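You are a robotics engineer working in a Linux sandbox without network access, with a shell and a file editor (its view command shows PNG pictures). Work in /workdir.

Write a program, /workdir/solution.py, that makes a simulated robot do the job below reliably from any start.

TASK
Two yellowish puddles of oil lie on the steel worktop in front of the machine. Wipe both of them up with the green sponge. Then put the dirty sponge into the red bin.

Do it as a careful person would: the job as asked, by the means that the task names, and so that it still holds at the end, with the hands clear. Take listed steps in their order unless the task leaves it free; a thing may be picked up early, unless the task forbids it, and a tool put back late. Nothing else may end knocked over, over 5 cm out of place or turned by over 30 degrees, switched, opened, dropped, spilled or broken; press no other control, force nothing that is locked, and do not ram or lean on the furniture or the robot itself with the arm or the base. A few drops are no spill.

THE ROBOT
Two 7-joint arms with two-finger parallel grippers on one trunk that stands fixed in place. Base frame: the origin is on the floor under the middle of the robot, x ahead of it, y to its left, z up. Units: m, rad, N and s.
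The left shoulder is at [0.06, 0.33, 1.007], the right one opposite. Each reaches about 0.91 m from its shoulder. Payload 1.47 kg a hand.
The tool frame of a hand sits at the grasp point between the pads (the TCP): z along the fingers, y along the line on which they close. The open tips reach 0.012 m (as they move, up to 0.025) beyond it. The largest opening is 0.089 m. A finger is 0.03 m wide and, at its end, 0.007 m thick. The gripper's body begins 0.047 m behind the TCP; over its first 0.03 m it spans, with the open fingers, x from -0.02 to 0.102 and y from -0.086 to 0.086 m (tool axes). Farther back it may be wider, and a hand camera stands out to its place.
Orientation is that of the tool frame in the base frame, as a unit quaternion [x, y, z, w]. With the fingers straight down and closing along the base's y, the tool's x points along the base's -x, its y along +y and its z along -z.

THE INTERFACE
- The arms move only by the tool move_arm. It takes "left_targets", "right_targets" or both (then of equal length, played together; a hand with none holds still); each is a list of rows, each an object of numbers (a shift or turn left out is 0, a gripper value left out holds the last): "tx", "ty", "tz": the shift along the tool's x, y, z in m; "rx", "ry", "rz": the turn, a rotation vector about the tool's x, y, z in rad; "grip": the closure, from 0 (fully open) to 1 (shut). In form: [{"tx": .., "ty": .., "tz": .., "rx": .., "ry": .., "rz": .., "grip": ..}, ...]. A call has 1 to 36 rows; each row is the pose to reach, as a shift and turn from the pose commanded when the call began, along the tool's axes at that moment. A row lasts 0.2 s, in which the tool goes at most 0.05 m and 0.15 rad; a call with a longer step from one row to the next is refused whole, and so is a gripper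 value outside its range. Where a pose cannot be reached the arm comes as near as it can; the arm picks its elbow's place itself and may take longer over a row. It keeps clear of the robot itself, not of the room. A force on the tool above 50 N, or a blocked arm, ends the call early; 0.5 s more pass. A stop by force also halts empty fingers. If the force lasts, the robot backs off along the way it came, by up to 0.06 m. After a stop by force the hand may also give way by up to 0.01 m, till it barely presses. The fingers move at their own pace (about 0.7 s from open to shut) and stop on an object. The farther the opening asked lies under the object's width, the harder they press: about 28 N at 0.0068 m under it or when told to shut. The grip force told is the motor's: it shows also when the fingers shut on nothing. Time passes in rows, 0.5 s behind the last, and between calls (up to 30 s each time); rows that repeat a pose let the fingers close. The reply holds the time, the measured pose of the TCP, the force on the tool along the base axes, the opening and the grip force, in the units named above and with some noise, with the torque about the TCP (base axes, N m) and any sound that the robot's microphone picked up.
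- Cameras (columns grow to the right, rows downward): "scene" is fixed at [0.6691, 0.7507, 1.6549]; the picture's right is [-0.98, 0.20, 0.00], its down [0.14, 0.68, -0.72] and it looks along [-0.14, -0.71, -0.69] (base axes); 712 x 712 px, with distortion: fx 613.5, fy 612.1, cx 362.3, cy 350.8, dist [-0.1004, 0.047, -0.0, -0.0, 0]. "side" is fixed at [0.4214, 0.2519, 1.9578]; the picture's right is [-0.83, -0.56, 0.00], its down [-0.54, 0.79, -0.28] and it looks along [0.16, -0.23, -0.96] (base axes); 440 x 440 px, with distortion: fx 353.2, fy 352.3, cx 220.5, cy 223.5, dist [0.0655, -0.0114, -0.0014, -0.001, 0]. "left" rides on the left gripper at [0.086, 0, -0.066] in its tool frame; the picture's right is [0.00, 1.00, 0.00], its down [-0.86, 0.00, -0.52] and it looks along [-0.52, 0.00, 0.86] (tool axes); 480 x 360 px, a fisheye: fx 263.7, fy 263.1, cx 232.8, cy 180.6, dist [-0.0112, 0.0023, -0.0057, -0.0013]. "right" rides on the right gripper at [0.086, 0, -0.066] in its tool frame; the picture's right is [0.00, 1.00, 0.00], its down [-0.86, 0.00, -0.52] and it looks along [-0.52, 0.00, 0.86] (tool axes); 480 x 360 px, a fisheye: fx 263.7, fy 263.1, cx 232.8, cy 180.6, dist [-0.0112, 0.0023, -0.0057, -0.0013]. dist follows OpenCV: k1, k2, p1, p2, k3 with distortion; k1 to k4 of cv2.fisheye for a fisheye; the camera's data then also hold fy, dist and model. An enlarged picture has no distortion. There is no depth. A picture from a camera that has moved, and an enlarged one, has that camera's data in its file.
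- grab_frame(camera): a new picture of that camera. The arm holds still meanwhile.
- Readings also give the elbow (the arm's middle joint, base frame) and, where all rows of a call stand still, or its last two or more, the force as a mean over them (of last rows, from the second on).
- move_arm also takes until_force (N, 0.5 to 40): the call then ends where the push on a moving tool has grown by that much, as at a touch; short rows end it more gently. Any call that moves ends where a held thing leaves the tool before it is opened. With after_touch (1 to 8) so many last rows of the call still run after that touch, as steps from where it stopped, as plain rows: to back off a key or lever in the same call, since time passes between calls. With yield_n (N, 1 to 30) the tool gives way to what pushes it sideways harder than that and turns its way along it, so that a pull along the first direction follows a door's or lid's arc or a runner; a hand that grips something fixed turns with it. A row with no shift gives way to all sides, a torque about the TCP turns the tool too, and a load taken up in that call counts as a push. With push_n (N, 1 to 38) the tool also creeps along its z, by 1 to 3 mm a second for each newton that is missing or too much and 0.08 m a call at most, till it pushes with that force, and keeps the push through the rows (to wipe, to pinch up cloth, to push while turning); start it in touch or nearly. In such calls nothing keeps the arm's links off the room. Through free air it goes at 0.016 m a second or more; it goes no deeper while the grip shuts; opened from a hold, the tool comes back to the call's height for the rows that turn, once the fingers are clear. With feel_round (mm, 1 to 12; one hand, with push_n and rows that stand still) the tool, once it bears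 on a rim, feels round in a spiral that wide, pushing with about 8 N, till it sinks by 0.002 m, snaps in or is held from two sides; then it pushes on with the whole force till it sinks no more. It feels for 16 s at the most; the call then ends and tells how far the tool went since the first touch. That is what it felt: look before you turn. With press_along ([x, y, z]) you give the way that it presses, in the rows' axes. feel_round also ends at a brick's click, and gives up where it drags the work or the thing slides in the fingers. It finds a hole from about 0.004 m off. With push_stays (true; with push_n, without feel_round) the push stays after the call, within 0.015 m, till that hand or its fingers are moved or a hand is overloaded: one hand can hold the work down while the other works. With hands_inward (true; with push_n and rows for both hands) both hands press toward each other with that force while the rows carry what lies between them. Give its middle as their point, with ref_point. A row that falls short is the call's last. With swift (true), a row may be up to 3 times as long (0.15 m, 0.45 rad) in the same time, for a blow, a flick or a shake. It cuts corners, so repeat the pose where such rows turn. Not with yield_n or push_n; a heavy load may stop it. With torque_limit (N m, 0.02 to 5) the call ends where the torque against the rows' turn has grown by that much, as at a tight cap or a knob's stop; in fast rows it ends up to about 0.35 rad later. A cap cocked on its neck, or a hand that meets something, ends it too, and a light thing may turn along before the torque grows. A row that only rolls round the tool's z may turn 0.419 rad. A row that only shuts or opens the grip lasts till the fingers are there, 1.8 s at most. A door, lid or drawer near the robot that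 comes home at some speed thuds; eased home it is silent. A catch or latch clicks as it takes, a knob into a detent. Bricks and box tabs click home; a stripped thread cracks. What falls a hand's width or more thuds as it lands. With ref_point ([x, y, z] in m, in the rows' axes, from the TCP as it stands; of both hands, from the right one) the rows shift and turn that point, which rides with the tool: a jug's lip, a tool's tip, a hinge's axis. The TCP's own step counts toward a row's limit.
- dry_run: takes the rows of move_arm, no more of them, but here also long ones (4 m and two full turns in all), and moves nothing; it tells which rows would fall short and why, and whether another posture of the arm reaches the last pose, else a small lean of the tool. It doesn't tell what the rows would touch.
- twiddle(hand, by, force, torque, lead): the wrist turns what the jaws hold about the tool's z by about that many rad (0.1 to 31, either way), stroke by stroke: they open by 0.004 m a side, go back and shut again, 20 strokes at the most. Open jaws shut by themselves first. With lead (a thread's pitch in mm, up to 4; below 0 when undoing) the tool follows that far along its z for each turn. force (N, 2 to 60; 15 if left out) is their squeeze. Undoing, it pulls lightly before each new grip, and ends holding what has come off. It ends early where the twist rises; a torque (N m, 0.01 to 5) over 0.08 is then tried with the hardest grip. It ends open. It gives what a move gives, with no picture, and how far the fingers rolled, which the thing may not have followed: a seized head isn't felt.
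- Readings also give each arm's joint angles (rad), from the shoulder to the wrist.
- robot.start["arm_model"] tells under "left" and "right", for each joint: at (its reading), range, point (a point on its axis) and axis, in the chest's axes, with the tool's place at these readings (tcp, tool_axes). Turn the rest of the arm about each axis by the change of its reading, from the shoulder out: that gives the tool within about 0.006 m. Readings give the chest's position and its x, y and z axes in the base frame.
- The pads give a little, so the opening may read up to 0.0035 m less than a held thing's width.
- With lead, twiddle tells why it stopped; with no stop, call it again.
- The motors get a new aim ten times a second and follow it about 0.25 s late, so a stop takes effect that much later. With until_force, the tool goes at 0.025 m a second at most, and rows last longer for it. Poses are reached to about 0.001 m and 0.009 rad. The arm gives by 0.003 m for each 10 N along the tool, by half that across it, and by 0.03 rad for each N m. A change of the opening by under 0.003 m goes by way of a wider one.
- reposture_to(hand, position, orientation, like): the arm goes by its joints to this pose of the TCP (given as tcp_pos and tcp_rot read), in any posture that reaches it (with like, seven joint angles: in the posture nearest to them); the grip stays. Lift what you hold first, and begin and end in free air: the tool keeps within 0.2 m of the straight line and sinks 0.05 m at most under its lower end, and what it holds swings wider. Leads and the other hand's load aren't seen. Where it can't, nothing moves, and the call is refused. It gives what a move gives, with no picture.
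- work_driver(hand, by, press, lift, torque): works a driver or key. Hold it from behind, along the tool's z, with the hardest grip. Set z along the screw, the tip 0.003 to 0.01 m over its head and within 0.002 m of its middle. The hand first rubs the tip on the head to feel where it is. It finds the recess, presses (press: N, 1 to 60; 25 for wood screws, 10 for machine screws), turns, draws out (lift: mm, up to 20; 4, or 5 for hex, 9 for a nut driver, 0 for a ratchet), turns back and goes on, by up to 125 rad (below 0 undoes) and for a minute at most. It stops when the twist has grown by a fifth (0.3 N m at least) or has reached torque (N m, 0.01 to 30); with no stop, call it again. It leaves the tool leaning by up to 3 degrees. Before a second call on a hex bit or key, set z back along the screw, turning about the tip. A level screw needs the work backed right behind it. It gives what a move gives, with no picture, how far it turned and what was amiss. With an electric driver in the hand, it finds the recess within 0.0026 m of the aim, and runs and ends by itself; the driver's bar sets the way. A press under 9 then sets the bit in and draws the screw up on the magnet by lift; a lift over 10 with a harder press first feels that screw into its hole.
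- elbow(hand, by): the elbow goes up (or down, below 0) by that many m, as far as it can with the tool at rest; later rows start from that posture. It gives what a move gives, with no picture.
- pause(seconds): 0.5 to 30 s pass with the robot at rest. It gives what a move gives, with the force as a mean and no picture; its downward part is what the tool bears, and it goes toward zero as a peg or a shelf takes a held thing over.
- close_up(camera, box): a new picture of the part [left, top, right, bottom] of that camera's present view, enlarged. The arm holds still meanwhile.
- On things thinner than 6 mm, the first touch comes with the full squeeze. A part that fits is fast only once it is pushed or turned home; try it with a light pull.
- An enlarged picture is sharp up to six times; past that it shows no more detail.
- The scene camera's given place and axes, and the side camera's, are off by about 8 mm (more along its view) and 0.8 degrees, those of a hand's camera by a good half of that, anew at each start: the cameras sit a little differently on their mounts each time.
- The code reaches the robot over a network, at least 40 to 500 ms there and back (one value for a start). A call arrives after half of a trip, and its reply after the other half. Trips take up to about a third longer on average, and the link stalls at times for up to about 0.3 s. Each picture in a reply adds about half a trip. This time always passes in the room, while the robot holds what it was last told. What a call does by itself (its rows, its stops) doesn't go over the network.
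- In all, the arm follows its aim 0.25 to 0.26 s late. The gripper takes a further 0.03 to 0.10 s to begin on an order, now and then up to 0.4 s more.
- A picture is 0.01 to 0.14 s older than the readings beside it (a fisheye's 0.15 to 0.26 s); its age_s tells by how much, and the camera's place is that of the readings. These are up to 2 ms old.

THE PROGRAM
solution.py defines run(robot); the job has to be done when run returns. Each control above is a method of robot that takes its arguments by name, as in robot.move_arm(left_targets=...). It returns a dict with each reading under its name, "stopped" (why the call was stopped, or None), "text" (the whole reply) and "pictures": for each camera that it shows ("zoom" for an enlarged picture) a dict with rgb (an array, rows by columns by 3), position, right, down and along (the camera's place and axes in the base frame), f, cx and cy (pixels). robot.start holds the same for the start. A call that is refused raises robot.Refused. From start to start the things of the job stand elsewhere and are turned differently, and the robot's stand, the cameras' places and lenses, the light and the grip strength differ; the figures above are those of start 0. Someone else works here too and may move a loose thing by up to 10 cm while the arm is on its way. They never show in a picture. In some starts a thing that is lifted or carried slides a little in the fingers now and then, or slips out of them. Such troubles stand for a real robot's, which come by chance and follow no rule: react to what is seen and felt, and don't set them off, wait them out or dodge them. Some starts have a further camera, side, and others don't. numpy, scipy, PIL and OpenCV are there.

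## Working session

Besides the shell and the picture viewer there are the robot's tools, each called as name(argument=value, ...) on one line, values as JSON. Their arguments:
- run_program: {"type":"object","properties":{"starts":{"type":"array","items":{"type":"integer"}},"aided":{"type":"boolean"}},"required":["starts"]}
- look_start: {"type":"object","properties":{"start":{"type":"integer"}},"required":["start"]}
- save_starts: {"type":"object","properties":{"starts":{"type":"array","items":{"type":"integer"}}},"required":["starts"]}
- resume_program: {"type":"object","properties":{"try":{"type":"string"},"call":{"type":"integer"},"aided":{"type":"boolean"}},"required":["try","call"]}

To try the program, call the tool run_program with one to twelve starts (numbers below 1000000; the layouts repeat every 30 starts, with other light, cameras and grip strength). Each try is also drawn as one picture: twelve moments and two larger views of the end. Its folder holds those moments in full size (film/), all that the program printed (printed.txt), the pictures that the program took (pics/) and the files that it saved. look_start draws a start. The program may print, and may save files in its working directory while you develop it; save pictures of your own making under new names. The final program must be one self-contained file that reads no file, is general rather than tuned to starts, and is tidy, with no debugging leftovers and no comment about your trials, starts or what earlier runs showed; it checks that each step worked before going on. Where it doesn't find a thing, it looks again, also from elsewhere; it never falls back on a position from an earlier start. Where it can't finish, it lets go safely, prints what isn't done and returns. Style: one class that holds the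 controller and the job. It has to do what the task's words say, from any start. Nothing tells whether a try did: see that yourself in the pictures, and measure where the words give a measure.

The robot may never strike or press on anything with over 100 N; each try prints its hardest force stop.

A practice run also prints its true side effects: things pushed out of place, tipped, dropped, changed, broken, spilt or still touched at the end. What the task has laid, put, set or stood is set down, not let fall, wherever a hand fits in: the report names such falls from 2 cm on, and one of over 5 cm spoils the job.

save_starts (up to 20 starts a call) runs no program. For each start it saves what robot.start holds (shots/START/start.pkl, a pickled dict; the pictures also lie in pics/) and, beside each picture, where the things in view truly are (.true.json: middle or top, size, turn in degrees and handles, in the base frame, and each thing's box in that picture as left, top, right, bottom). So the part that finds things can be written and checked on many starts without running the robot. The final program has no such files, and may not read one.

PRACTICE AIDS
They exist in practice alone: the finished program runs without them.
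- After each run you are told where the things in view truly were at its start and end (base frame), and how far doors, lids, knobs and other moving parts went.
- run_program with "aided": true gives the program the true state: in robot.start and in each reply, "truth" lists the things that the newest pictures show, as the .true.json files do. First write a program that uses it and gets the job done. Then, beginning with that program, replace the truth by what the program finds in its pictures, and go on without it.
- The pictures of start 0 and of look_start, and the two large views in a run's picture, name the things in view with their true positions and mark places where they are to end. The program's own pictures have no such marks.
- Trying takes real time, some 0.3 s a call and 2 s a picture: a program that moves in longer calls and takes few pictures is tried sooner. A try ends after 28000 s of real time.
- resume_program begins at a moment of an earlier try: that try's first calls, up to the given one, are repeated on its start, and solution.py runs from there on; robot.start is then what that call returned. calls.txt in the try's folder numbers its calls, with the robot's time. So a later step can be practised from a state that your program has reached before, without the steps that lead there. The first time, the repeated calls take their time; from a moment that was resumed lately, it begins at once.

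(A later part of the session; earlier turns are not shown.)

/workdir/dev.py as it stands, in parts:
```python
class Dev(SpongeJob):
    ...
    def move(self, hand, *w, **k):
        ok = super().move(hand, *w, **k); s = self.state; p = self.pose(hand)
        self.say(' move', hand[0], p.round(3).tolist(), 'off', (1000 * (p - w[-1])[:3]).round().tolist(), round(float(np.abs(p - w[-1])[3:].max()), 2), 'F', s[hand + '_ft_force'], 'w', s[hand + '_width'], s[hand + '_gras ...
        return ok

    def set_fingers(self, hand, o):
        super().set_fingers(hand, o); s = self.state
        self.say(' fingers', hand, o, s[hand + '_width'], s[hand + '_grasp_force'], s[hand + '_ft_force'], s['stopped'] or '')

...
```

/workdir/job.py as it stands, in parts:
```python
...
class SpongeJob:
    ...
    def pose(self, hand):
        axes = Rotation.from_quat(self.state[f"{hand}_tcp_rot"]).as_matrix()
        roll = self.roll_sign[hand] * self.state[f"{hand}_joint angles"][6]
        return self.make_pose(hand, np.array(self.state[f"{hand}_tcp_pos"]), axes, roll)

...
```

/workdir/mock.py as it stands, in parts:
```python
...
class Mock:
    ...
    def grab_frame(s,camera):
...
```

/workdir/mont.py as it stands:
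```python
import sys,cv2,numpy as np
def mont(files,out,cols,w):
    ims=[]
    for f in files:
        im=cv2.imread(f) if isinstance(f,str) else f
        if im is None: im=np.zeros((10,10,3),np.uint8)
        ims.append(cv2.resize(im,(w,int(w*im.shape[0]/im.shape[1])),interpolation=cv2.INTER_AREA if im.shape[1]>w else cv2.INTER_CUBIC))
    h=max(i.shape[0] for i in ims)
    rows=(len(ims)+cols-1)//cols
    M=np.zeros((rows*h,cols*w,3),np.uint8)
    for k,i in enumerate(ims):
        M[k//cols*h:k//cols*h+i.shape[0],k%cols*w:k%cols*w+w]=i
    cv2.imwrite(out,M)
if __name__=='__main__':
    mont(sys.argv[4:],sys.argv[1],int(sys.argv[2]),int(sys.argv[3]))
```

run_program(starts=[0,19,3], aided=true)

```text
start 0: the program ran to its end; ended at 189 s after 85 calls; force stops 0; side effects: none; picture: runs/004_start0/film.png
truly, at the start (base frame, m): sponge middle [0.586, 0.387, 0.836]; reject bin middle [0.756, -0.264, 0.882], turned 135.0 degrees
truly, at the end (base frame, m): sponge middle [0.786, -0.249, 0.84]; reject bin middle [0.756, -0.264, 0.882], turned 135.0 degrees; red cap middle [0.561, 0.629, 0.83], turned -90.0 degrees
truly, parts that move: gauge plunger slides from 0 (shut) to 45 (open) mm: -0 at the start, -0 to -0 on the way, -0 at the end; outfeed guard slides from 0 (shut) to 380 (open) mm: 0 at the start, 0 to 0 on the way, 0 at the end; reset button slides from 0 (shut) to 4 (open) mm: -0 at the start, -0 to -0 on the way, -0 at the end; cycle button slides from 0 (shut) to 4 (open) mm: -0 at the start, -0 to -0 on the way, -0 at the end; emergency stop button slides from 0 (shut) to 8 (open) mm: 0 at the start, 0 to 0 on the way, 0 at the end; fill button slides from 0 (shut) to 4 (open) mm: -0 at the start, -0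 to -0 on the way, -0 at the end; dose dial turns from 0 (shut) to 90 (open) degrees: 0 at the start, 0 to 0 on the way, 0 at the end; head up button slides from 0 (shut) to 4 (open) mm: -0 at the start, -0 to -0 on the way, -0 at the end
 tool changed by as much as was asked; the c
 136.4  fingers left 0.089 0.0887 0.2 [0.0, 0.1, 1.0] 
 137.9  move l [0.583, 0.001, 0.904, -0.002, 0.384, -0.0] off [0.0, 1.0, -1.0] 0.0 F [0.2, 0.5, -0.3] w 0.0887 0.0  
 141.6  move l [0.369, 0.394, 1.151, 0.002, 0.0, -0.002] off [-1.0, -2.0, 1.0] 0.0 F [0.4, 0.3, 0.0] w 0.0887 0.1  
 141.6 bin moved False ERR 1.2 0.2 mm -0.0 deg
 146.0  move r [0.512, -0.043, 1.132, 0.558, 0.401, 0.249] off [-1.0, 0.0, -1.0] 0.01 F [0.4, -0.5, -0.2] w 0.0889 0.1  
 146.0 spot sponge 22 ([0.585, 0.0, 0.003], np.float64(0.93), 'ERR -0.1 0.1 mm 0.2 deg')
 149.2  move r [0.563, 0.0, 0.936, 0.012, 0.338, 0.002] off [1.0, 0.0, -0.0] 0.01 F [0.8, 0.4, 0.0] w 0.0889 0.2  
 149.2 spot sponge 23 ([0.587, 0.001, 0.003], np.float64(0.95), 'ERR 1.9 0.6 mm 0.2 deg')
 151.5  move r [0.594, 0.001, 0.887, 0.0, 0.334, 0.004] off [0.0, 0.0, 1.0] 0.0 F [-0.3, 0.0, 0.7] w 0.0889 0.0  
 154.9  move r [0.592, 0.0, 0.836, 0.0, 0.334, 0.002] off [-2.0, -0.0, 14.0] 0.0 F [-1.2, 1.0, 1.1] w 0.0889 0.0 ['until_force'] stopped in row 12 (right hand): the force on the tool changed by as much as was asked; the
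 156.4  move r [0.595, -0.0, 0.85, -0.0, 0.334, 0.004] off [1.0, -1.0, -1.0] 0.0 F [-0.1, 0.1, -0.6] w 0.0889 0.0  
 157.8  fingers right 0.045 0.0468 7.4 [-1.3, 0.6, 2.0] 
 159.5  move r [0.594, 0.0, 0.884, 0.002, 0.336, 0.0] off [0.0, -0.0, -2.0] 0.0 F [-1.1, -0.1, -0.5] w 0.0462 6.4  
 159.5 overlap 0.79 pic 24 [-2.  0.  1.]
 159.5 PICK right True top 0.8200
 163.5  move r [0.785, -0.25, 0.991, -0.065, 0.336, -0.009] off [0.0, 0.0, -1.0] 0.0 F [0.5, 0.0, -0.5] w 0.0462 5.8  
 163.5 overlap 0.79 pic 25 [-2. -1.  1.]
 163.5 bin moved False ERR 1.2 0.2 mm -0.0 deg
 172.0  move r [0.796, -0.25, 0.858, -0.065, 0.338, -0.009] off [1.0, 0.0, 2.0] 0.0 F [-0.7, -0.7, 1.4] w 0.0462 7.5 ['until_force'] 
 173.3  fingers right 0.07 0.0698 0.0 [0.0, -0.1, 0.7] 
 176.3  move r [0.785, -0.251, 0.993, -0.063, 0.338, -0.007] off [-0.0, -0.0, -0.0] 0.0 F [0.3, -0.3, 0.8] w 0.0698 0.1  
 177.6  fingers right 0.089 0.0889 0.1 [-0.2, 0.3, 0.8] 
 179.7  move r [0.676, -0.273, 1.133, 0.095, 0.471, 0.051] off [1.0, -1.0, 1.0] 0.01 F [-0.2, -0.2, 0.1] w 0.0889 0.0  
 183.2  move r [0.367, -0.396, 1.15, 0.004, -0.004, -0.0] off [-3.0, 0.0, 0.0] 0.0 F [0.4, -0.8, 0.1] w 0.0889 0.0  
Done: the oil is wiped up, the sponge is in the bin.
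 188.0  move r [0.558, 0.004, 1.131, 0.586, 0.394, 0.26] off [0.0, 0.0, -1.0] 0.01 F [-0.1, -0.2, 1.2] w 0.0889 0.1  
 188.0 oil right 29 []

start 19: the program ran to its end; ended at 168 s after 85 calls; force stops 0; side effects: none; picture: runs/004_start19/film.png
truly, at the start (base frame, m): sponge middle [0.589, 0.31, 0.836]; reject bin middle [0.609, -0.258, 0.882], turned 136.0 degrees
truly, at the end (base frame, m): sponge middle [0.633, -0.262, 0.84]; reject bin middle [0.609, -0.258, 0.883], turned 136.0 degrees; red cap middle [0.561, 0.579, 0.83], turned -90.0 degrees; red cap middle [0.561, 0.625, 0.83], turned -90.0 degrees; red cap middle [0.608, 0.605, 0.83], turned -90.0 degrees
truly, parts that move: gauge plunger slides from 0 (shut) to 45 (open) mm: -0 at the start, -0 to -0 on the way, -0 at the end; reset button slides from 0 (shut) to 4 (open) mm: -0 at the start, -0 to -0 on the way, -0 at the end; cycle button slides from 0 (shut) to 4 (open) mm: -0 at the start, -0 to -0 on the way, -0 at the end; emergency stop button slides from 0 (shut) to 8 (open) mm: 0 at the start, 0 to 0 on the way, 0 at the end; fill button slides from 0 (shut) to 4 (open) mm: -0 at the start, -0 to -0 on the way, -0 at the end; dose dial turns from 0 (shut) to 90 (open) degrees: 0 at the start, 0 to 0 on the way, 0 at the end
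ve l [0.581, -0.021, 0.906, 0.006, 0.384, -0.001] off [-0.0, -1.0, -1.0] 0.0 F [0.0, -0.3, -0.3] w 0.0888 0.0  
 125.4  move l [0.37, 0.396, 1.151, -0.006, 0.004, -0.004] off [0.0, 1.0, 1.0] 0.01 F [0.4, -0.6, 0.6] w 0.0888 0.1  
 125.4 bin moved False ERR 0.6 -0.3 mm 0.4 deg
 129.7  move r [0.511, -0.063, 1.132, 0.533, 0.404, 0.238] off [0.0, -1.0, 0.0] 0.0 F [0.5, -0.3, -0.3] w 0.0888 0.1  
 129.7 spot sponge 22 ([0.584, -0.02, 0.026], np.float64(0.91), 'ERR -0.4 0.4 mm 0.9 deg')
 132.3  move r [0.566, -0.021, 0.935, 0.028, 0.344, 0.007] off [1.0, -1.0, -0.0] 0.0 F [0.0, -0.4, 0.3] w 0.0888 0.1  
 132.3 spot sponge 23 ([0.584, -0.021, 3.165], np.float64(0.94), 'ERR 0.0 -1.0 mm 0.7 deg')
 134.7  move r [0.596, -0.02, 0.887, 0.026, 0.346, 0.011] off [-0.0, 1.0, 1.0] 0.0 F [0.3, -0.4, 0.0] w 0.0888 0.0  
 137.8  move r [0.596, -0.02, 0.837, 0.018, 0.346, 0.007] off [-0.0, 1.0, 14.0] 0.0 F [0.1, 0.8, 0.1] w 0.0888 0.0 ['until_force'] stopped in row 12 (right hand): the force on the tool changed by as much as was asked; the
 139.1  move r [0.596, -0.02, 0.85, 0.026, 0.346, 0.011] off [-0.0, 0.0, -0.0] 0.0 F [-0.3, 0.2, 0.5] w 0.0888 0.1  
 140.4  fingers right 0.045 0.0479 7.8 [0.0, -0.1, 2.7] 
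 142.0  move r [0.596, -0.022, 0.884, 0.018, 0.348, 0.009] off [-0.0, -1.0, -2.0] 0.0 F [-0.1, 0.2, -0.3] w 0.0476 6.4  
 142.0 overlap 0.80 pic 24 [0. 0. 1.]
 142.0 PICK right True top 0.8202
 145.2  move r [0.618, -0.251, 0.994, -0.763, 0.242, -0.238] off [0.0, -1.0, 2.0] 0.01 F [-0.3, 0.1, -0.3] w 0.0476 6.7  
 145.2 overlap 0.80 pic 25 [ 0. -1.  2.]
 145.2 bin moved False ERR 0.6 -0.3 mm 0.4 deg
 152.9  move r [0.642, -0.271, 0.858, -0.764, 0.255, -0.239] off [1.0, 2.0, 3.0] 0.01 F [0.1, 0.9, 1.1] w 0.0475 6.3 ['until_force'] stopped in row 30 (right hand): the force on the tool changed by as much as was asked; the
 154.0  fingers right 0.07 0.0697 0.1 [-0.5, -0.8, 0.6] 
 156.7  move r [0.617, -0.25, 0.992, -0.764, 0.255, -0.239] off [-0.0, 0.0, -0.0] 0.01 F [-0.3, 0.1, 0.3] w 0.0697 0.0  
 157.8  fingers right 0.089 0.0884 0.1 [-0.3, -0.8, -0.4] 
 160.3  move r [0.527, -0.269, 1.133, 0.13, 0.463, 0.058] off [-1.0, 0.0, 0.0] 0.0 F [0.6, 0.0, 0.3] w 0.0884 0.1  
 162.7  move r [0.37, -0.396, 1.151, -0.0, 0.0, 0.002] off [0.0, -0.0, 1.0] 0.0 F [-0.4, -1.2, 0.2] w 0.0884 0.1  
Done: the oil is wiped up, the sponge is in the bin.
 167.2  move r [0.554, -0.042, 1.13, 0.526, 0.409, 0.234] off [-0.0, -1.0, -2.0] 0.0 F [0.1, 0.1, 0.0] w 0.0884 0.1  
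 167.2 oil right 29 []

start 3: the program ran to its end; ended at 181 s after 99 calls; force stops 0; side effects: sponge was dropped, not set down; sponge was let fall 13 cm into its place; picture: runs/004_start3/film.png
truly, at the start (base frame, m): sponge middle [0.792, 0.484, 0.836]; reject bin middle [0.853, -0.221, 0.882], turned -98.0 degrees
truly, at the end (base frame, m): sponge middle [0.861, -0.232, 0.84]; reject bin middle [0.853, -0.221, 0.882], turned -98.0 degrees
truly, parts that move: gauge plunger slides from 0 (shut) to 45 (open) mm: -0 at the start, -0 to -0 on the way, -0 at the end; outfeed guard slides from 0 (shut) to 380 (open) mm: 0 at the start, 0 to 0 on the way, 0 at the end; reset button slides from 0 (shut) to 4 (open) mm: -0 at the start, -0 to -0 on the way, -0 at the end; cycle button slides from 0 (shut) to 4 (open) mm: -0 at the start, -0 to -0 on the way, -0 at the end; emergency stop button slides from 0 (shut) to 8 (open) mm: 0 at the start, 0 to 0 on the way, 0 at the end; fill button slides from 0 (shut) to 4 (open) mm: -0 at the start, -0 to -0 on the way, -0 at the end; dose dial turns from 0 (shut) to 90 (open) degrees: 0 at the start, 0 to 0 on the way, 0 at the end; head up button slides from 0 (shut) to 4 (open) mm: -0 at the start, -0 to -0 on the way, -0 at the end
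 changed by as much as was asked; the c
 138.0  fingers left 0.089 0.0888 0.1 [-0.4, -1.0, 0.0] 
 139.2  move l [0.68, 0.052, 0.905, 0.002, 0.387, 0.0] off [-0.0, 1.0, -0.0] 0.0 F [-0.8, -0.1, 0.2] w 0.0888 0.0  
 142.8  move l [0.37, 0.396, 1.149, -0.0, 0.004, -0.006] off [0.0, -0.0, -2.0] 0.01 F [0.0, 0.2, 1.1] w 0.0888 0.1  
 142.8 bin moved False ERR 0.1 0.3 mm 0.5 deg
 146.3  move r [0.608, 0.01, 1.132, 0.55, 0.403, 0.244] off [-1.0, 2.0, -0.0] 0.0 F [0.3, 0.0, -0.2] w 0.0889 0.2  
 146.3 spot sponge 25 ([0.678, 0.052, 0.019], np.float64(0.86), 'ERR -1.1 1.2 mm 1.1 deg')
 148.5  move r [0.647, 0.049, 0.936, 0.018, 0.388, 0.012] off [3.0, -2.0, 1.0] 0.0 F [-0.5, -0.6, 0.1] w 0.0889 0.1  
 148.5 spot sponge 26 ([0.678, 0.051, 3.154], np.float64(0.95), 'ERR -0.5 -0.1 mm 0.7 deg')
 149.8  move r [0.679, 0.053, 0.887, 0.012, 0.389, 0.0] off [1.0, 2.0, 1.0] 0.0 F [-0.4, -0.1, -0.1] w 0.0889 0.0  
 152.8  move r [0.676, 0.05, 0.837, 0.014, 0.388, 0.003] off [-2.0, -1.0, 14.0] 0.0 F [0.7, -0.4, -0.1] w 0.0889 0.1 ['until_force'] stopped in row 12 (right hand): the force on the tool changed by as much as was asked; the
 153.9  move r [0.678, 0.052, 0.851, 0.012, 0.386, 0.008] off [-0.0, 1.0, -0.0] 0.0 F [0.1, -0.1, -0.6] w 0.0889 0.0  
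 156.0  fingers right 0.045 0.0468 7.0 [0.0, 0.2, 3.6] 
 157.4  move r [0.677, 0.051, 0.884, 0.012, 0.387, 0.006] off [-1.0, 0.0, -2.0] 0.0 F [-0.1, -0.5, -0.2] w 0.0463 6.1  
 157.4 overlap 0.77 pic 27 [1. 0. 3.]
 157.4 PICK right True top 0.8203
 160.6  move r [0.826, -0.22, 0.997, 0.723, 0.393, 0.136] off [0.0, -3.0, -0.0] 0.0 F [0.1, 0.9, 0.3] w 0.0463 6.4  
 160.6 overlap 0.66 pic 28 [ 1. -0.  3.]
 160.6 bin moved False ERR 0.1 0.3 mm 0.5 deg
 167.4  move r [0.854, -0.207, 0.861, 0.731, 0.392, 0.142] off [1.0, 1.0, 1.0] 0.01 F [-1.1, 0.4, 2.1] w 0.0463 7.1 ['until_force'] 
 168.3  fingers right 0.07 0.0694 0.0 [-0.4, 0.5, 0.4] 
 170.9  move r [0.828, -0.217, 0.997, 0.723, 0.395, 0.139] off [2.0, 1.0, 0.0] 0.0 F [-0.2, -0.3, -0.8] w 0.0694 0.0  
 171.9  fingers right 0.089 0.0884 0.0 [-0.2, 1.1, -1.4] 
 173.7  move r [0.771, -0.232, 1.135, 0.14, 0.467, 0.063] off [-1.0, 0.0, 3.0] 0.0 F [0.1, 0.1, 0.2] w 0.0884 0.1  
 176.8  move r [0.369, -0.396, 1.15, -0.004, 0.002, -0.0] off [-1.0, 0.0, -0.0] 0.0 F [-0.5, -0.2, 0.2] w 0.0884 0.1  
Done: the oil is wiped up, the sponge is in the bin.
 180.7  move r [0.653, 0.056, 1.131, 0.575, 0.395, 0.251] off [-2.0, -0.0, -2.0] 0.0 F [0.4, -0.3, 0.1] w 0.0884 0.0  
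 180.7 oil right 32 []
```

```bash
cd /workdir; ls runs
```

```text
002_start0
003_start0
004_start0
004_start19
004_start3
```

```bash
cd /workdir; cat > show.sh <<'EOF'
#!/bin/bash
# compact log
sed -e 's/stopped in row \([0-9]*\) ([a-z]* hand): the force on the tool changed.*/TOUCH/' -e 's/np.float64//g' -e 's/, / /g' -e "s/\['until_force'\]/UF/" -e "s/\['push_n' 'press_along'\]/PUSH/" -e 's/\.0\([] ]\)/\1/g' runs/$1/printed.txt | cut -c1-190
EOF
chmod +x show.sh; ./show.sh 004_start3 | head -90; ls runs/004_start3/pics | grep png | tr '\n' ' '
```

```text
   0 spot sponge None ([0.809 0.525 1.789] (0.87) '')
   0 spot bin None ([0.868 -0.199 -0.143] (0.93) '')
   7.2  move l [0.37 0.396 1.15 -0.002 -0 -0.002] off [1 -1 -0] 0 F [-0.2 0.6 -0.1] w 0.0888 0.1  
  14.7  move r [0.37 -0.395 1.15 0.002 0 -0.002] off [0 1 0] 0 F [-0.5 -0.1 -0.4] w 0.0889 0  
  18.3  move r [0.785 -0.212 1.134 0.159 0.468 0.076] off [-2 0 2] 0 F [0.5 0.2 1] w 0.0889 0.1  
  18.3 spot bin 3 ([0.847 -0.216 3.008] (0.97) 'ERR -6 5.5 mm 0.3 deg')
  21.4  move r [0.738 -0.181 1.136 -1.123 0.43 -0.309] off [1 -1 1] 0 F [0.1 0 0.1] w 0.0889 0.1  
  21.4 spot bin 4 ([0.856 -0.213 3.008] (0.96) 'ERR 2.7 7.8 mm 0.3 deg')
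  26.8  move r [0.752 -0.281 1.135 1.412 0.329 0.419] off [0 1 -0] 0 F [0.3 -0.1 -0.5] w 0.0889 0  
  26.8 spot bin 5 ([0.846 -0.225 3.006] (0.95) 'ERR -7.3 -4.1 mm 0.2 deg')
  26.8 SURVEY bin [ 0.853 -0.221  3.01 ] ERR 0.1 0.3 mm 0.5 deg mount [ 4.  -3.4  1.4  7.4  7.  -1.9]
  26.8 bin moved False ERR 0.1 0.3 mm 0.5 deg
  26.8 oil scene None [([0.694 0.078] 999) ([0.786 0.181] 928)]
  26.8 oil right None [([0.674 0.049] 943) ([0.763 0.134] 477)]
  26.8 oil left None [([0.682 0.048] 1004) ([0.774 0.15] 929)]
  26.8 oil side None [([0.685 0.04] 963) ([0.775 0.142] 890)]
  30.3  move r [0.66 0.059 1.132 0.58 0.393 0.258] off [1 -2 -0] 0 F [0.1 -0.5 -0.1] w 0.0889 0.1  
  30.3 oil right 8 [([0.68 0.05] 934) ([0.77 0.151] 856)]
  34  move r [0.368 -0.392 1.15 -0.002 -0.002 0.004] off [-2 4 -0] 0 F [0 -0.5 -0.2] w 0.0889 0  
  37  move l [0.729 0.505 1.133 0.254 0.459 0.122] off [-1 1 1] 0 F [-0.2 -0.7 -0.3] w 0.0888 0  
  37 spot sponge 9 ([0.793 0.483 1.72] (0.71) 'ERR 0.6 -0.5 mm 0.2 deg')
  40.1  move l [0.708 0.519 1.135 -1.044 0.366 -0.294] off [-1 0 -0] 0 F [0.2 0.1 -0.4] w 0.0888 0  
  40.1 spot sponge 10 ([0.791 0.483 1.722] (0.75) 'ERR -0.6 -1.4 mm 0.4 deg')
  45.2  move l [0.73 0.417 1.135 1.463 0.215 0.416] off [0 -0 1] 0 F [-0.2 0.3 0.6] w 0.0888 0.1  
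  45.2 spot sponge 11 ([0.793 0.485 1.717] (0.73) 'ERR 1.1 0.6 mm 0.1 deg')
  45.2 SURVEY sponge [0.792 0.484 1.716] ERR 0 0.5 mm -0 deg mount [-0.2 -1.8 19.2  1.9 -2.1  0.3]
  47.5  move l [0.779 0.448 0.94 1.757 0.14 0.416] off [-1 -0 1] 0 F [0.6 -0.1 -0.3] w 0.0888 0  
  47.5 spot sponge 12 ([0.793 0.485 1.713] (0.94) 'ERR 1 0.9 mm -0.1 deg')
  49  move l [0.793 0.486 0.89 1.751 0.145 0.407] off [0 1 -1] 0 F [0 0.5 -0.1] w 0.0888 0.1  
  51.8  move l [0.794 0.486 0.847 1.755 0.142 0.414] off [1 1 19] 0 F [-0.2 0.3 1.3] w 0.0888 0.2 UF TOUCH
  52.8  move l [0.792 0.484 0.856 1.755 0.145 0.414] off [-0 -1 -1] 0 F [1.2 0.1 -0.8] w 0.0888 0  
  54.7  fingers left 0.045 0.0465 6.8 [-0.8 1.3 2.7] 
  56  move l [0.793 0.486 0.89 1.753 0.14 0.405] off [0 1 -1] 0.01 F [-0.2 -0.1 0] w 0.046 5.1  
  56 overlap 0.65 pic 13 [-1.  1.  8.]
  56 PICK left False top 0.8198
  59.7  move l [0.726 0.4 0.886 0.112 0.381 0.042] off [1 -1 -0] 0.01 F [0 0.8 -0.2] w 0.046 5.8  
  61.7  move l [0.725 0.401 0.864 0.104 0.383 0.038] off [-0 1 17] 0 F [-0.3 -0.2 1.4] w 0.046 5.8 UF TOUCH
  62.9  fingers left 0.089 0.0886 0.1 [0 0.7 -0.7] 
  64  move l [0.725 0.399 0.914 0.104 0.385 0.036] off [1 -2 0] 0 F [0.6 0.1 0.6] w 0.0886 0  
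  66.2  move l [0.643 0.391 1.132 0.103 0.464 0.052] off [1 -1 0] 0 F [1.2 0.2 -0.2] w 0.0886 0.1  
  66.2 spot sponge 14 ([0.723 0.404 3.253] (0.93) 'ERR -0.9 1.3 mm -0 deg')
  68.3  move l [0.69 0.402 0.933 0.11 0.388 0.048] off [0 1 -1] 0.01 F [0.5 0.4 0] w 0.0886 0  
  68.3 spot sponge 15 ([0.725 0.404 0.112] (0.92) 'ERR 1 1 mm -0 deg')
  69.6  move l [0.724 0.405 0.888 0.112 0.381 0.04] off [-1 1 2] 0 F [0.1 -0.6 0.8] w 0.0886 0.1  
  72.6  move l [0.725 0.404 0.837 0.112 0.381 0.042] off [-0 -0 15] 0 F [0 -0.2 1] w 0.0886 0.3 UF TOUCH
  73.8  move l [0.725 0.404 0.851 0.112 0.381 0.04] off [0 0 -1] 0 F [1.5 0.7 -0.4] w 0.0886 0  
  75  fingers left 0.045 0.046 7.3 [-0.9 0 2.7] 
  76.8  move l [0.726 0.402 0.884 0.11 0.37 0.045] off [1 -2 -2] 0.01 F [-1.4 1.1 0.1] w 0.0461 5.8  
  76.8 overlap 0.75 pic 16 [-1.  0.  2.]
  76.8 PICK left True top 0.8205
  76.8 bin moved False ERR 0.1 0.3 mm 0.5 deg
  79.4  move l [0.768 0.15 0.887 -0.243 0.376 -0.089] off [-0 1 0] 0.01 F [-0.9 0.1 -1.1] w 0.0461 6.4  
  81.7  move l [0.769 0.15 0.855 -0.247 0.375 -0.097] off [0 -0 8] 0 F [-0.3 0.2 0.9] w 0.0461 7.2 UF TOUCH
  87.3  move l [0.785 0.185 0.851 -0.247 0.377 -0.098] off [-0 1 -4] 0 F [-2.6 0.7 4.8] w 0.0467 7.6 PUSH 
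  92.2  move l [0.786 0.184 0.851 -0.249 0.372 -0.089] off [0 -0 -0] 0 F [-2.5 0.1 5.1] w 0.0467 7.7 PUSH 
  97.2  move l [0.785 0.184 0.851 -0.245 0.373 -0.099] off [0 0 -0] 0 F [-2.9 0 6] w 0.0467 7.6 PUSH 
  98.6  move l [0.787 0.184 0.882 -0.247 0.371 -0.097] off [1 -1 -4] 0 F [0.1 0.1 -0.3] w 0.0466 6.5  
  98.6 overlap 0.75 pic 19 [-1.  1.  1.]
  98.6 bin moved False ERR 0.1 0.3 mm 0.5 deg
 101  move l [0.678 0.05 0.887 -0.425 0.347 -0.157] off [-2 0 0] 0 F [-0.1 -1.2 -0.9] w 0.0466 6.2  
 103.2  move l [0.682 0.05 0.856 -0.425 0.349 -0.158] off [2 -0 8] 0 F [0.9 0.6 0.3] w 0.0466 6.3 UF TOUCH
 109.2  move l [0.705 0.079 0.851 -0.421 0.355 -0.156] off [-1 1 -5] 0.01 F [-2.2 1.5 5.7] w 0.0468 7.6 PUSH 
 114.6  move l [0.706 0.078 0.851 -0.427 0.348 -0.16] off [1 -0 -0] 0 F [-1.3 0.5 4.1] w 0.0468 8.1 PUSH 
 120  move l [0.705 0.078 0.85 -0.417 0.352 -0.157] off [-0 0 -0] 0.01 F [-2.5 1.2 4.6] w 0.0468 7.6 PUSH 
 121.3  move l [0.704 0.077 0.882 -0.417 0.35 -0.156] off [-0 -1 -3] 0 F [-0.2 0.4 -0.3] w 0.0464 6.8  
 123.9  move l [0.727 0.402 0.886 0.1 0.381 0.041] off [2 2 -0] 0.01 F [0.1 0.6 -0.4] w 0.0464 6.6  
 127.6  move r [0.655 0.054 1.13 0.576 0.397 0.252] off [-0 -2 -2] 0 F [-0.1 -0.1 0.3] w 0.0889 0  
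 127.6 oil right 22 []
 127.6 PLAN [ 0.388 -0.   ] [ 0.826 -0.218  0.997  0.726  0.393  0.138] [ 0.854 -0.208  0.863  0.726  0.393  0.138]
 131.8  move r [0.37 -0.394 1.153 -0.006 -0.004 0.004] off [0 2 3] 0.01 F [0.7 -0.5 0.3] w 0.0889 0.1  
 134.5  move l [0.68 0.048 0.887 0.002 0.387 0] off [-0 -2 1] 0 F [1 -0.5 0.6] w 0.0464 6.1  
 136.9  move l [0.68 0.051 0.855 0.002 0.387 0] off [-0 1 8] 0 F [0.7 0.4 0.4] w 0.0464 6.6 UF TOUCH
 138  fingers left 0.089 0.0888 0.1 [-0.4 -1 0] 
 139.2  move l [0.68 0.052 0.905 0.002 0.387 0] off [-0 1 -0] 0 F [-0.8 -0.1 0.2] w 0.0888 0  
 142.8  move l [0.37 0.396 1.149 -0 0.004 -0.006] off [0 -0 -2] 0.01 F [0 0.2 1.1] w 0.0888 0.1  
 142.8 bin moved False ERR 0.1 0.3 mm 0.5 deg
 146.3  move r [0.608 0.01 1.132 0.55 0.403 0.244] off [-1 2 -0] 0 F [0.3 0 -0.2] w 0.0889 0.2  
 146.3 spot sponge 25 ([0.678 0.052 0.019] (0.86) 'ERR -1.1 1.2 mm 1.1 deg')
 148.5  move r [0.647 0.049 0.936 0.018 0.388 0.012] off [3 -2 1] 0 F [-0.5 -0.6 0.1] w 0.0889 0.1  
 148.5 spot sponge 26 ([0.678 0.051 3.154] (0.95) 'ERR -0.5 -0.1 mm 0.7 deg')
 149.8  move r [0.679 0.053 0.887 0.012 0.389 0] off [1 2 1] 0 F [-0.4 -0.1 -0.1] w 0.0889 0  
 152.8  move r [0.676 0.05 0.837 0.014 0.388 0.003] off [-2 -1 14] 0 F [0.7 -0.4 -0.1] w 0.0889 0.1 UF TOUCH
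 153.9  move r [0.678 0.052 0.851 0.012 0.386 0.008] off [-0 1 -0] 0 F [0.1 -0.1 -0.6] w 0.0889 0  
 156  fingers right 0.045 0.0468 7 [0 0.2 3.6] 
 157.4  move r [0.677 0.051 0.884 0.012 0.387 0.006] off [-1 0 -2] 0 F [-0.1 -0.5 -0.2] w 0.0463 6.1  
 157.4 overlap 0.77 pic 27 [1. 0. 3.]
 157.4 PICK right True top 0.8203
 160.6  move r [0.826 -0.22 0.997 0.723 0.393 0.136] off [0 -3 -0] 0 F [0.1 0.9 0.3] w 0.0463 6.4  
 160.6 overlap 0.66 pic 28 [ 1. -0.  3.]
 160.6 bin moved False ERR 0.1 0.3 mm 0.5 deg
000_left.png 000_right.png 000_scene.png 000_side.png 007_scene.png 008_side.png 010_right.png 013_right.png 016_right.png 017_scene.png 018_side.png 020_right.png 024_left.png 027_left.png 030_left.png 032_left.png 039_left.png 047_left.png 049_left.png 056_left.png 057_scene.png 058_side.png 067_left.png 068_scene.png 069_side.png 079_zoom.png 082_right.png 091_scene.png 092_side.png 094_right.png 096_right.png 103_right.png 105_right.png 106_scene.png 107_side.png 114_right.png 116_zoom.png 117_zoom.png 120_right.png 
```

View /workdir/runs/004_start3/film.png

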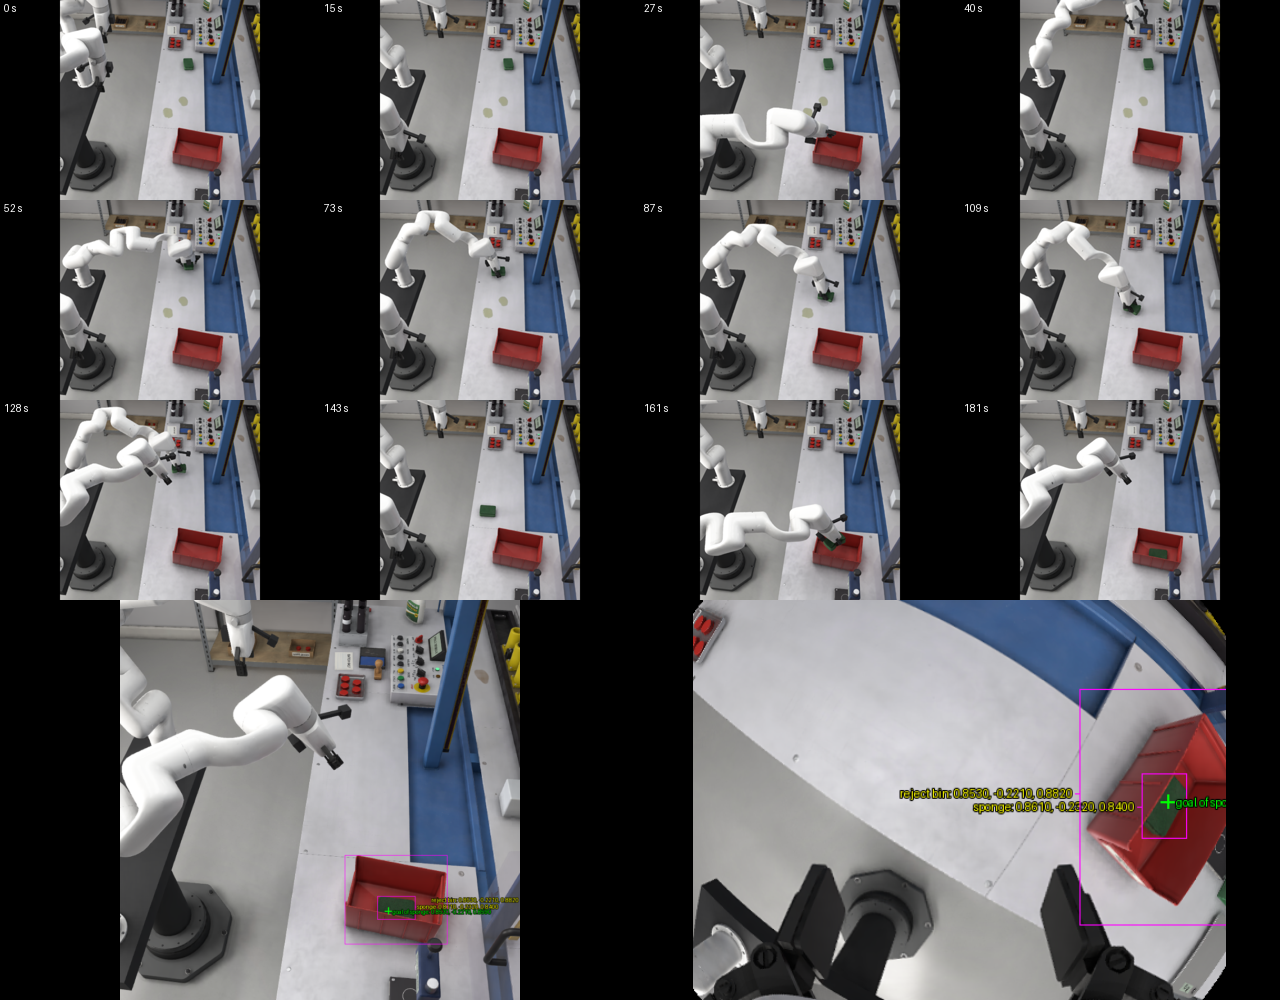

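```bash
cd /workdir; tail -22 runs/004_start3/calls.txt | cut -c1-150; P=runs/004_start3/pics; python3 mont.py m1.png 4 480 $P/024_left.png $P/032_left.png $P/039_left.png $P/056_left.png $P/103_right.png $P/105_right.png $P/114_right.png $P/082_right.png $P/079_zoom.png $P/117_zoom.png $P/020_right.png $P/094_right.png
```

```text
78 148.6 s grab_frame
79 149.8 s move_arm
80 152.8 s move_arm
81 153.9 s move_arm
82 156.0 s move_arm
83 157.4 s move_arm
84 157.5 s grab_frame
85 160.6 s move_arm
86 160.7 s grab_frame
87 160.8 s grab_frame
88 160.9 s grab_frame
89 167.4 s move_arm
90 168.3 s move_arm
91 170.9 s move_arm
92 171.9 s move_arm
93 173.7 s move_arm
94 173.7 s grab_frame
95 176.8 s move_arm
96 176.8 s close_up
97 176.9 s close_up
98 180.7 s move_arm
99 180.8 s grab_frame
```

View /workdir/m1.png

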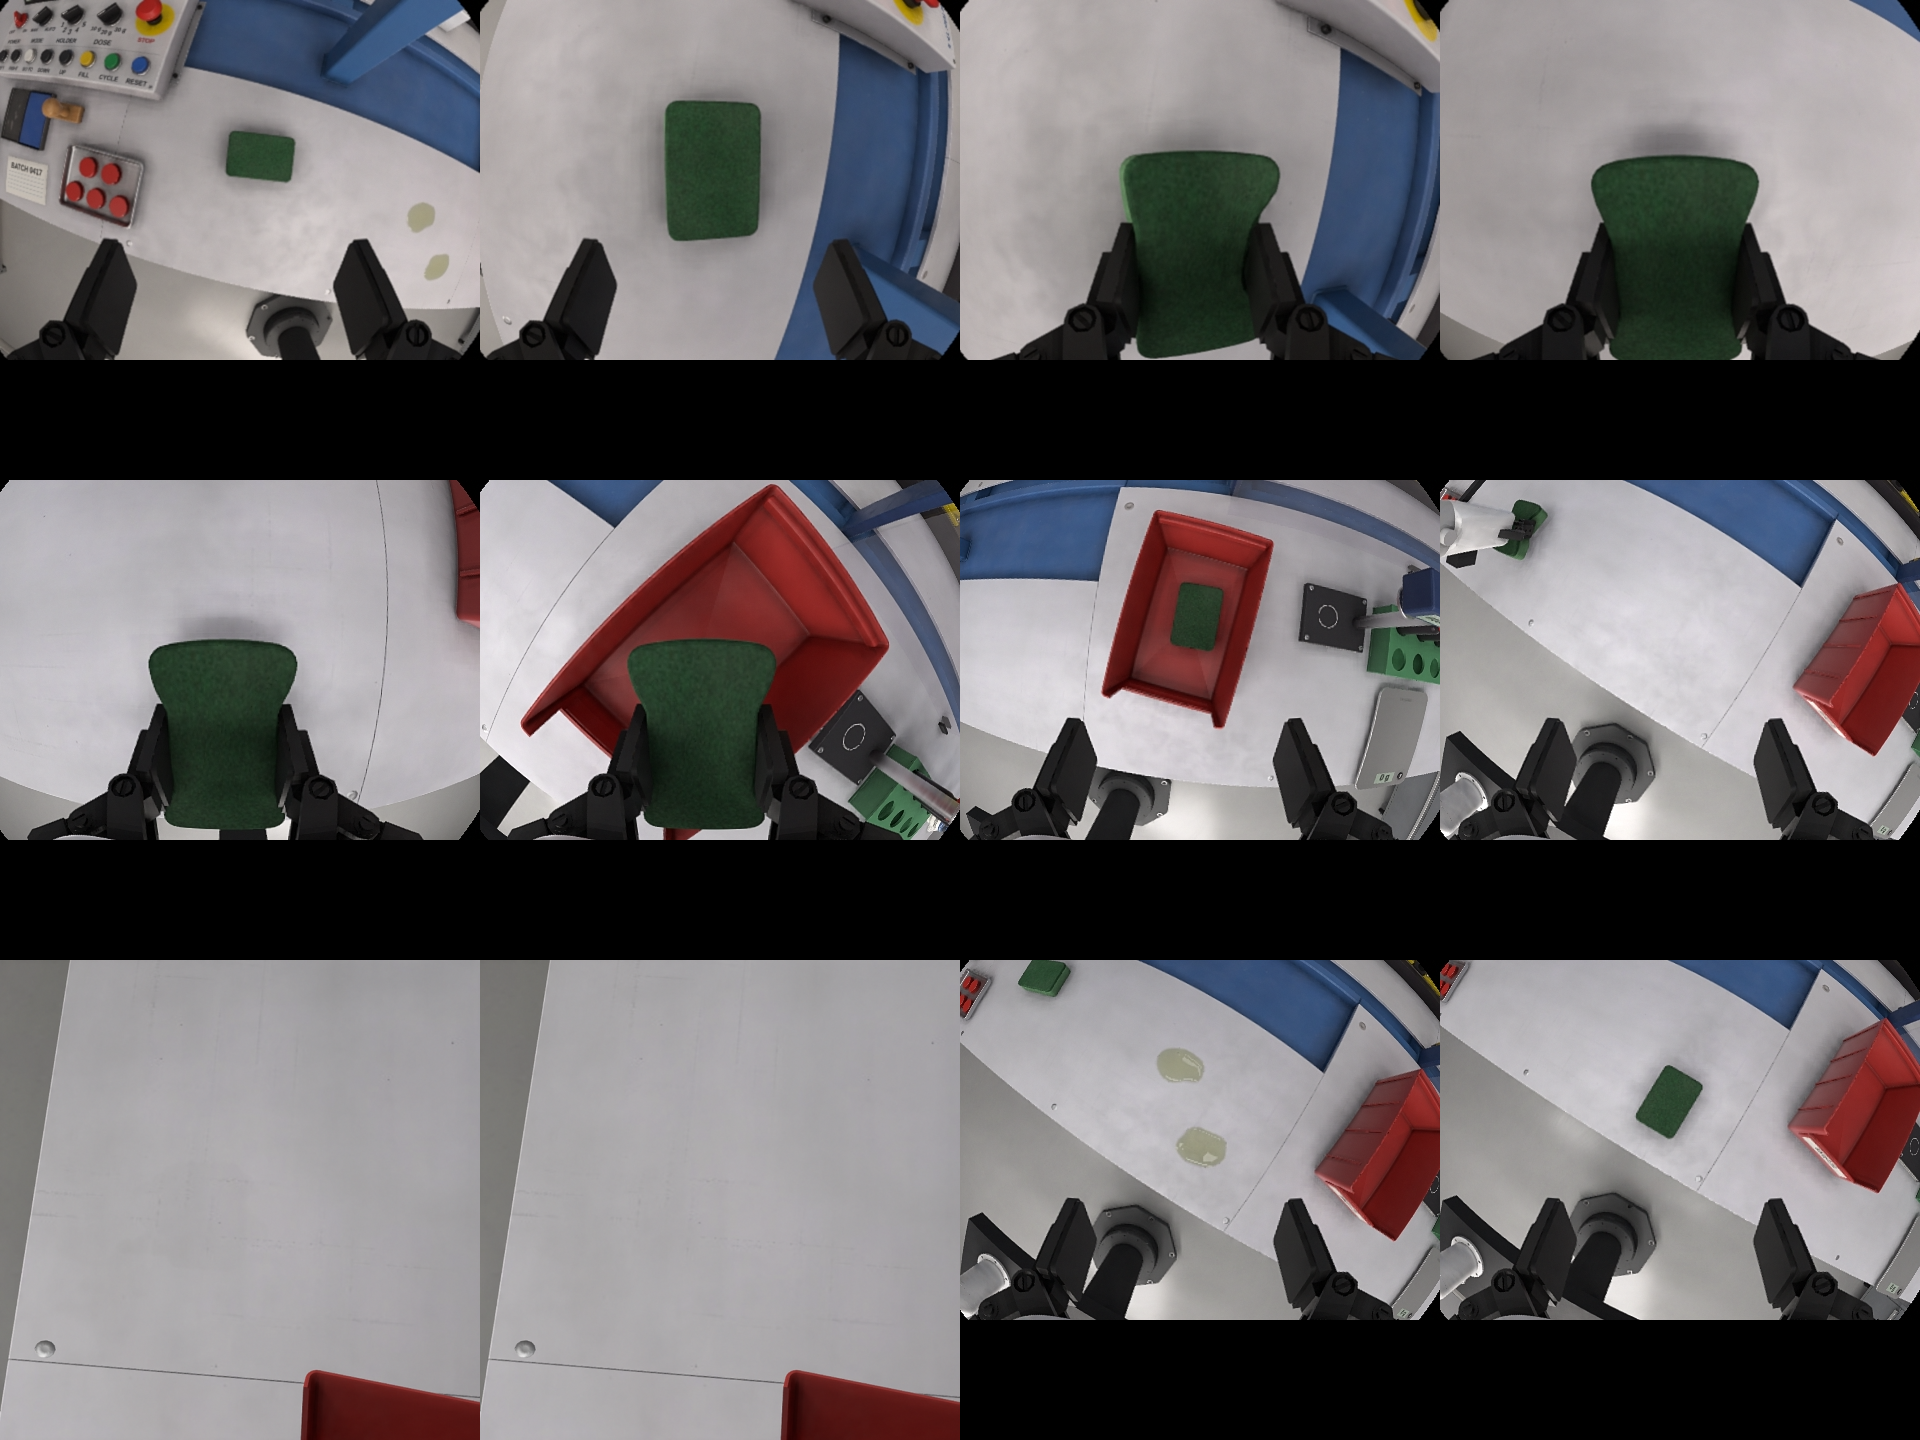

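```bash
cd /workdir; cat job.py dev.py > solution.py; cat >> solution.py <<'EOF'


def run(robot):
    import types
    class R:
        start = dict(robot.start)
        def __getattr__(s, k): return getattr(robot, k)
    r = R(); print([k for k in robot.start])
    r.start['pictures'] = {c: robot.grab_frame(camera=c)['pictures'][c] for c in ('scene', 'right')}
    if 'arm_model' not in r.start:
        r.start['arm_model'] = {h: {'point': [[0.06, y, 0]], 'axis': [[0, 0, -1]] * 7} for h, y in (('left', .33), ('right', -.33))}
    J = Dev(r); h = 'right'
    def peek():
        t = robot.grab_frame(camera='right')['truth']; print([x for x in t if x['name'] == 'sponge'])
    peek(); J.set_fingers(h, 0.07); peek(); robot.pause(seconds=1); peek()
    p = J.pose(h); e = np.r_[0.826, -0.218, 0.997, p[3:]]
    for f in (0.2, 0.5, 1):
        J.move(h, p + f * (e - p), speed=0.08); peek()
    J.set_fingers(h, 0.089); peek()
EOF
```

```text
(no output)
```

resume_program(try="004_start3", call=89, aided=true)

```text
start 3: the program ran to its end; ended at 176 s after 15 calls; force stops 0; side effects: sponge was let fall 3 cm into its place; picture: runs/005_start3/film.png
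truly, at the start (base frame, m): sponge middle [0.792, 0.484, 0.836]; reject bin middle [0.853, -0.221, 0.882], turned -98.0 degrees
truly, at the end (base frame, m): sponge middle [0.86, -0.237, 0.84]; reject bin middle [0.853, -0.221, 0.882], turned -98.0 degrees; gauge plunger middle [0.9, -0.45, 1.096], slid to -0.0 (shut 0.0, open 0.045); red cap middle [0.911, -0.592, 0.987], turned -90.0 degrees; outfeed guard middle [1.052, -0.503, 1.151], slid to 0.0 (shut 0.0, open 0.38); capped black tube middle [0.911, -0.592, 0.908], turned -90.0 degrees; red cap middle [0.911, -0.654, 0.987], turned -20.0 degrees
truly, parts that move: gauge plunger slides from 0 (shut) to 45 (open) mm: -0 at the start, -0 to -0 on the way, -0 at the end; outfeed guard slides from 0 (shut) to 380 (open) mm: 0 at the start, 0 to 0 on the way, 0 at the end; reset button slides from 0 (shut) to 4 (open) mm: -0 at the start, -0 to -0 on the way, -0 at the end; cycle button slides from 0 (shut) to 4 (open) mm: -0 at the start, -0 to -0 on the way, -0 at the end; emergency stop button slides from 0 (shut) to 8 (open) mm: 0 at the start, 0 to 0 on the way, 0 at the end; fill button slides from 0 (shut) to 4 (open) mm: -0 at the start, -0 to -0 on the way, -0 at the end; dose dial turns from 0 (shut) to 90 (open) degrees: 0 at the start, 0 to 0 on the way, 0 at the end; head up button slides from 0 (shut) to 4 (open) mm: -0 at the start, -0 to -0 on the way, -0 at the end
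['stopped', 'text', 'time', 'left_tcp_pos', 'left_tcp_rot', 'left_ft_force', 'left_torque', 'left_width', 'left_grasp_force', 'left_joint angles', 'left_elbow', 'right_tcp_pos', 'right_tcp_rot', 'right_ft_force', 'right_torque', 'right_width', 'right_grasp_force', 'right_joint angles', 'right_elbow', "right joints allow a turn about the tool's z of", 'chest position', 'chest axes', 'truth', 'pictures', 'arm_model']
[{'name': 'sponge', 'centre': [0.86, -0.207, 0.843], 'corners': [[0.914, -0.204, 0.835], [0.873, -0.155, 0.852], [0.806, -0.211, 0.852], [0.847, -0.26, 0.835]], 'top_z': 0.863}]
 167.9  fingers right 0.07 0.0695 0.0 [-0.5, -1.2, -0.8] 
[{'name': 'sponge', 'centre': [0.86, -0.208, 0.84], 'corners': [[0.913, -0.202, 0.827], [0.874, -0.157, 0.853], [0.806, -0.215, 0.853], [0.845, -0.26, 0.827]], 'top_z': 0.856}]
[{'name': 'sponge', 'centre': [0.86, -0.208, 0.84], 'corners': [[0.913, -0.202, 0.827], [0.874, -0.157, 0.853], [0.806, -0.215, 0.853], [0.845, -0.26, 0.827]], 'top_z': 0.856}]
 170.9  move r [0.85, -0.21, 0.889, 0.734, 0.394, 0.138] off [1.0, -0.0, -0.0] 0.0 F [0.0, 0.3, 0.0] w 0.0695 0.1  
[{'name': 'sponge', 'centre': [0.859, -0.216, 0.85], 'corners': [[0.914, -0.211, 0.848], [0.871, -0.162, 0.85], [0.804, -0.221, 0.852], [0.847, -0.27, 0.85]], 'top_z': 0.877}]
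 172.4  move r [0.841, -0.212, 0.93, 0.734, 0.395, 0.141] off [0.0, 0.0, 1.0] 0.0 F [-0.8, 0.7, 0.4] w 0.0695 0.0  
[{'name': 'sponge', 'centre': [0.86, -0.237, 0.84], 'corners': [[0.914, -0.236, 0.853], [0.879, -0.187, 0.853], [0.806, -0.238, 0.853], [0.84, -0.287, 0.853]], 'top_z': 0.856}]
 174.2  move r [0.826, -0.216, 0.998, 0.736, 0.396, 0.131] off [-0.0, 2.0, 1.0] 0.01 F [-0.2, 0.9, -0.7] w 0.0695 0.0  
[{'name': 'sponge', 'centre': [0.86, -0.237, 0.84], 'corners': [[0.914, -0.236, 0.853], [0.879, -0.187, 0.853], [0.806, -0.238, 0.853], [0.84, -0.287, 0.853]], 'top_z': 0.856}]
 175.5  fingers right 0.089 0.0884 0.1 [-0.4, 1.0, -0.8] 
[{'name': 'sponge', 'centre': [0.86, -0.237, 0.84], 'corners': [[0.914, -0.236, 0.853], [0.879, -0.187, 0.853], [0.806, -0.238, 0.853], [0.84, -0.287, 0.853]], 'top_z': 0.856}]
```

```bash
cd /workdir; ls runs; ls runs/005*/pics | grep png
```

```text
002_start0
003_start0
004_start0
004_start19
004_start3
005_start3
113_scene.png
114_right.png
115_right.png
117_right.png
119_right.png
121_right.png
123_right.png
125_right.png
128_right.png
```

```bash
cd /workdir; P=runs/005_start3/pics; python3 mont.py m1.png 3 480 $P/115_right.png $P/117_right.png $P/121_right.png $P/123_right.png $P/125_right.png $P/128_right.png
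```

```text
(no output)
```

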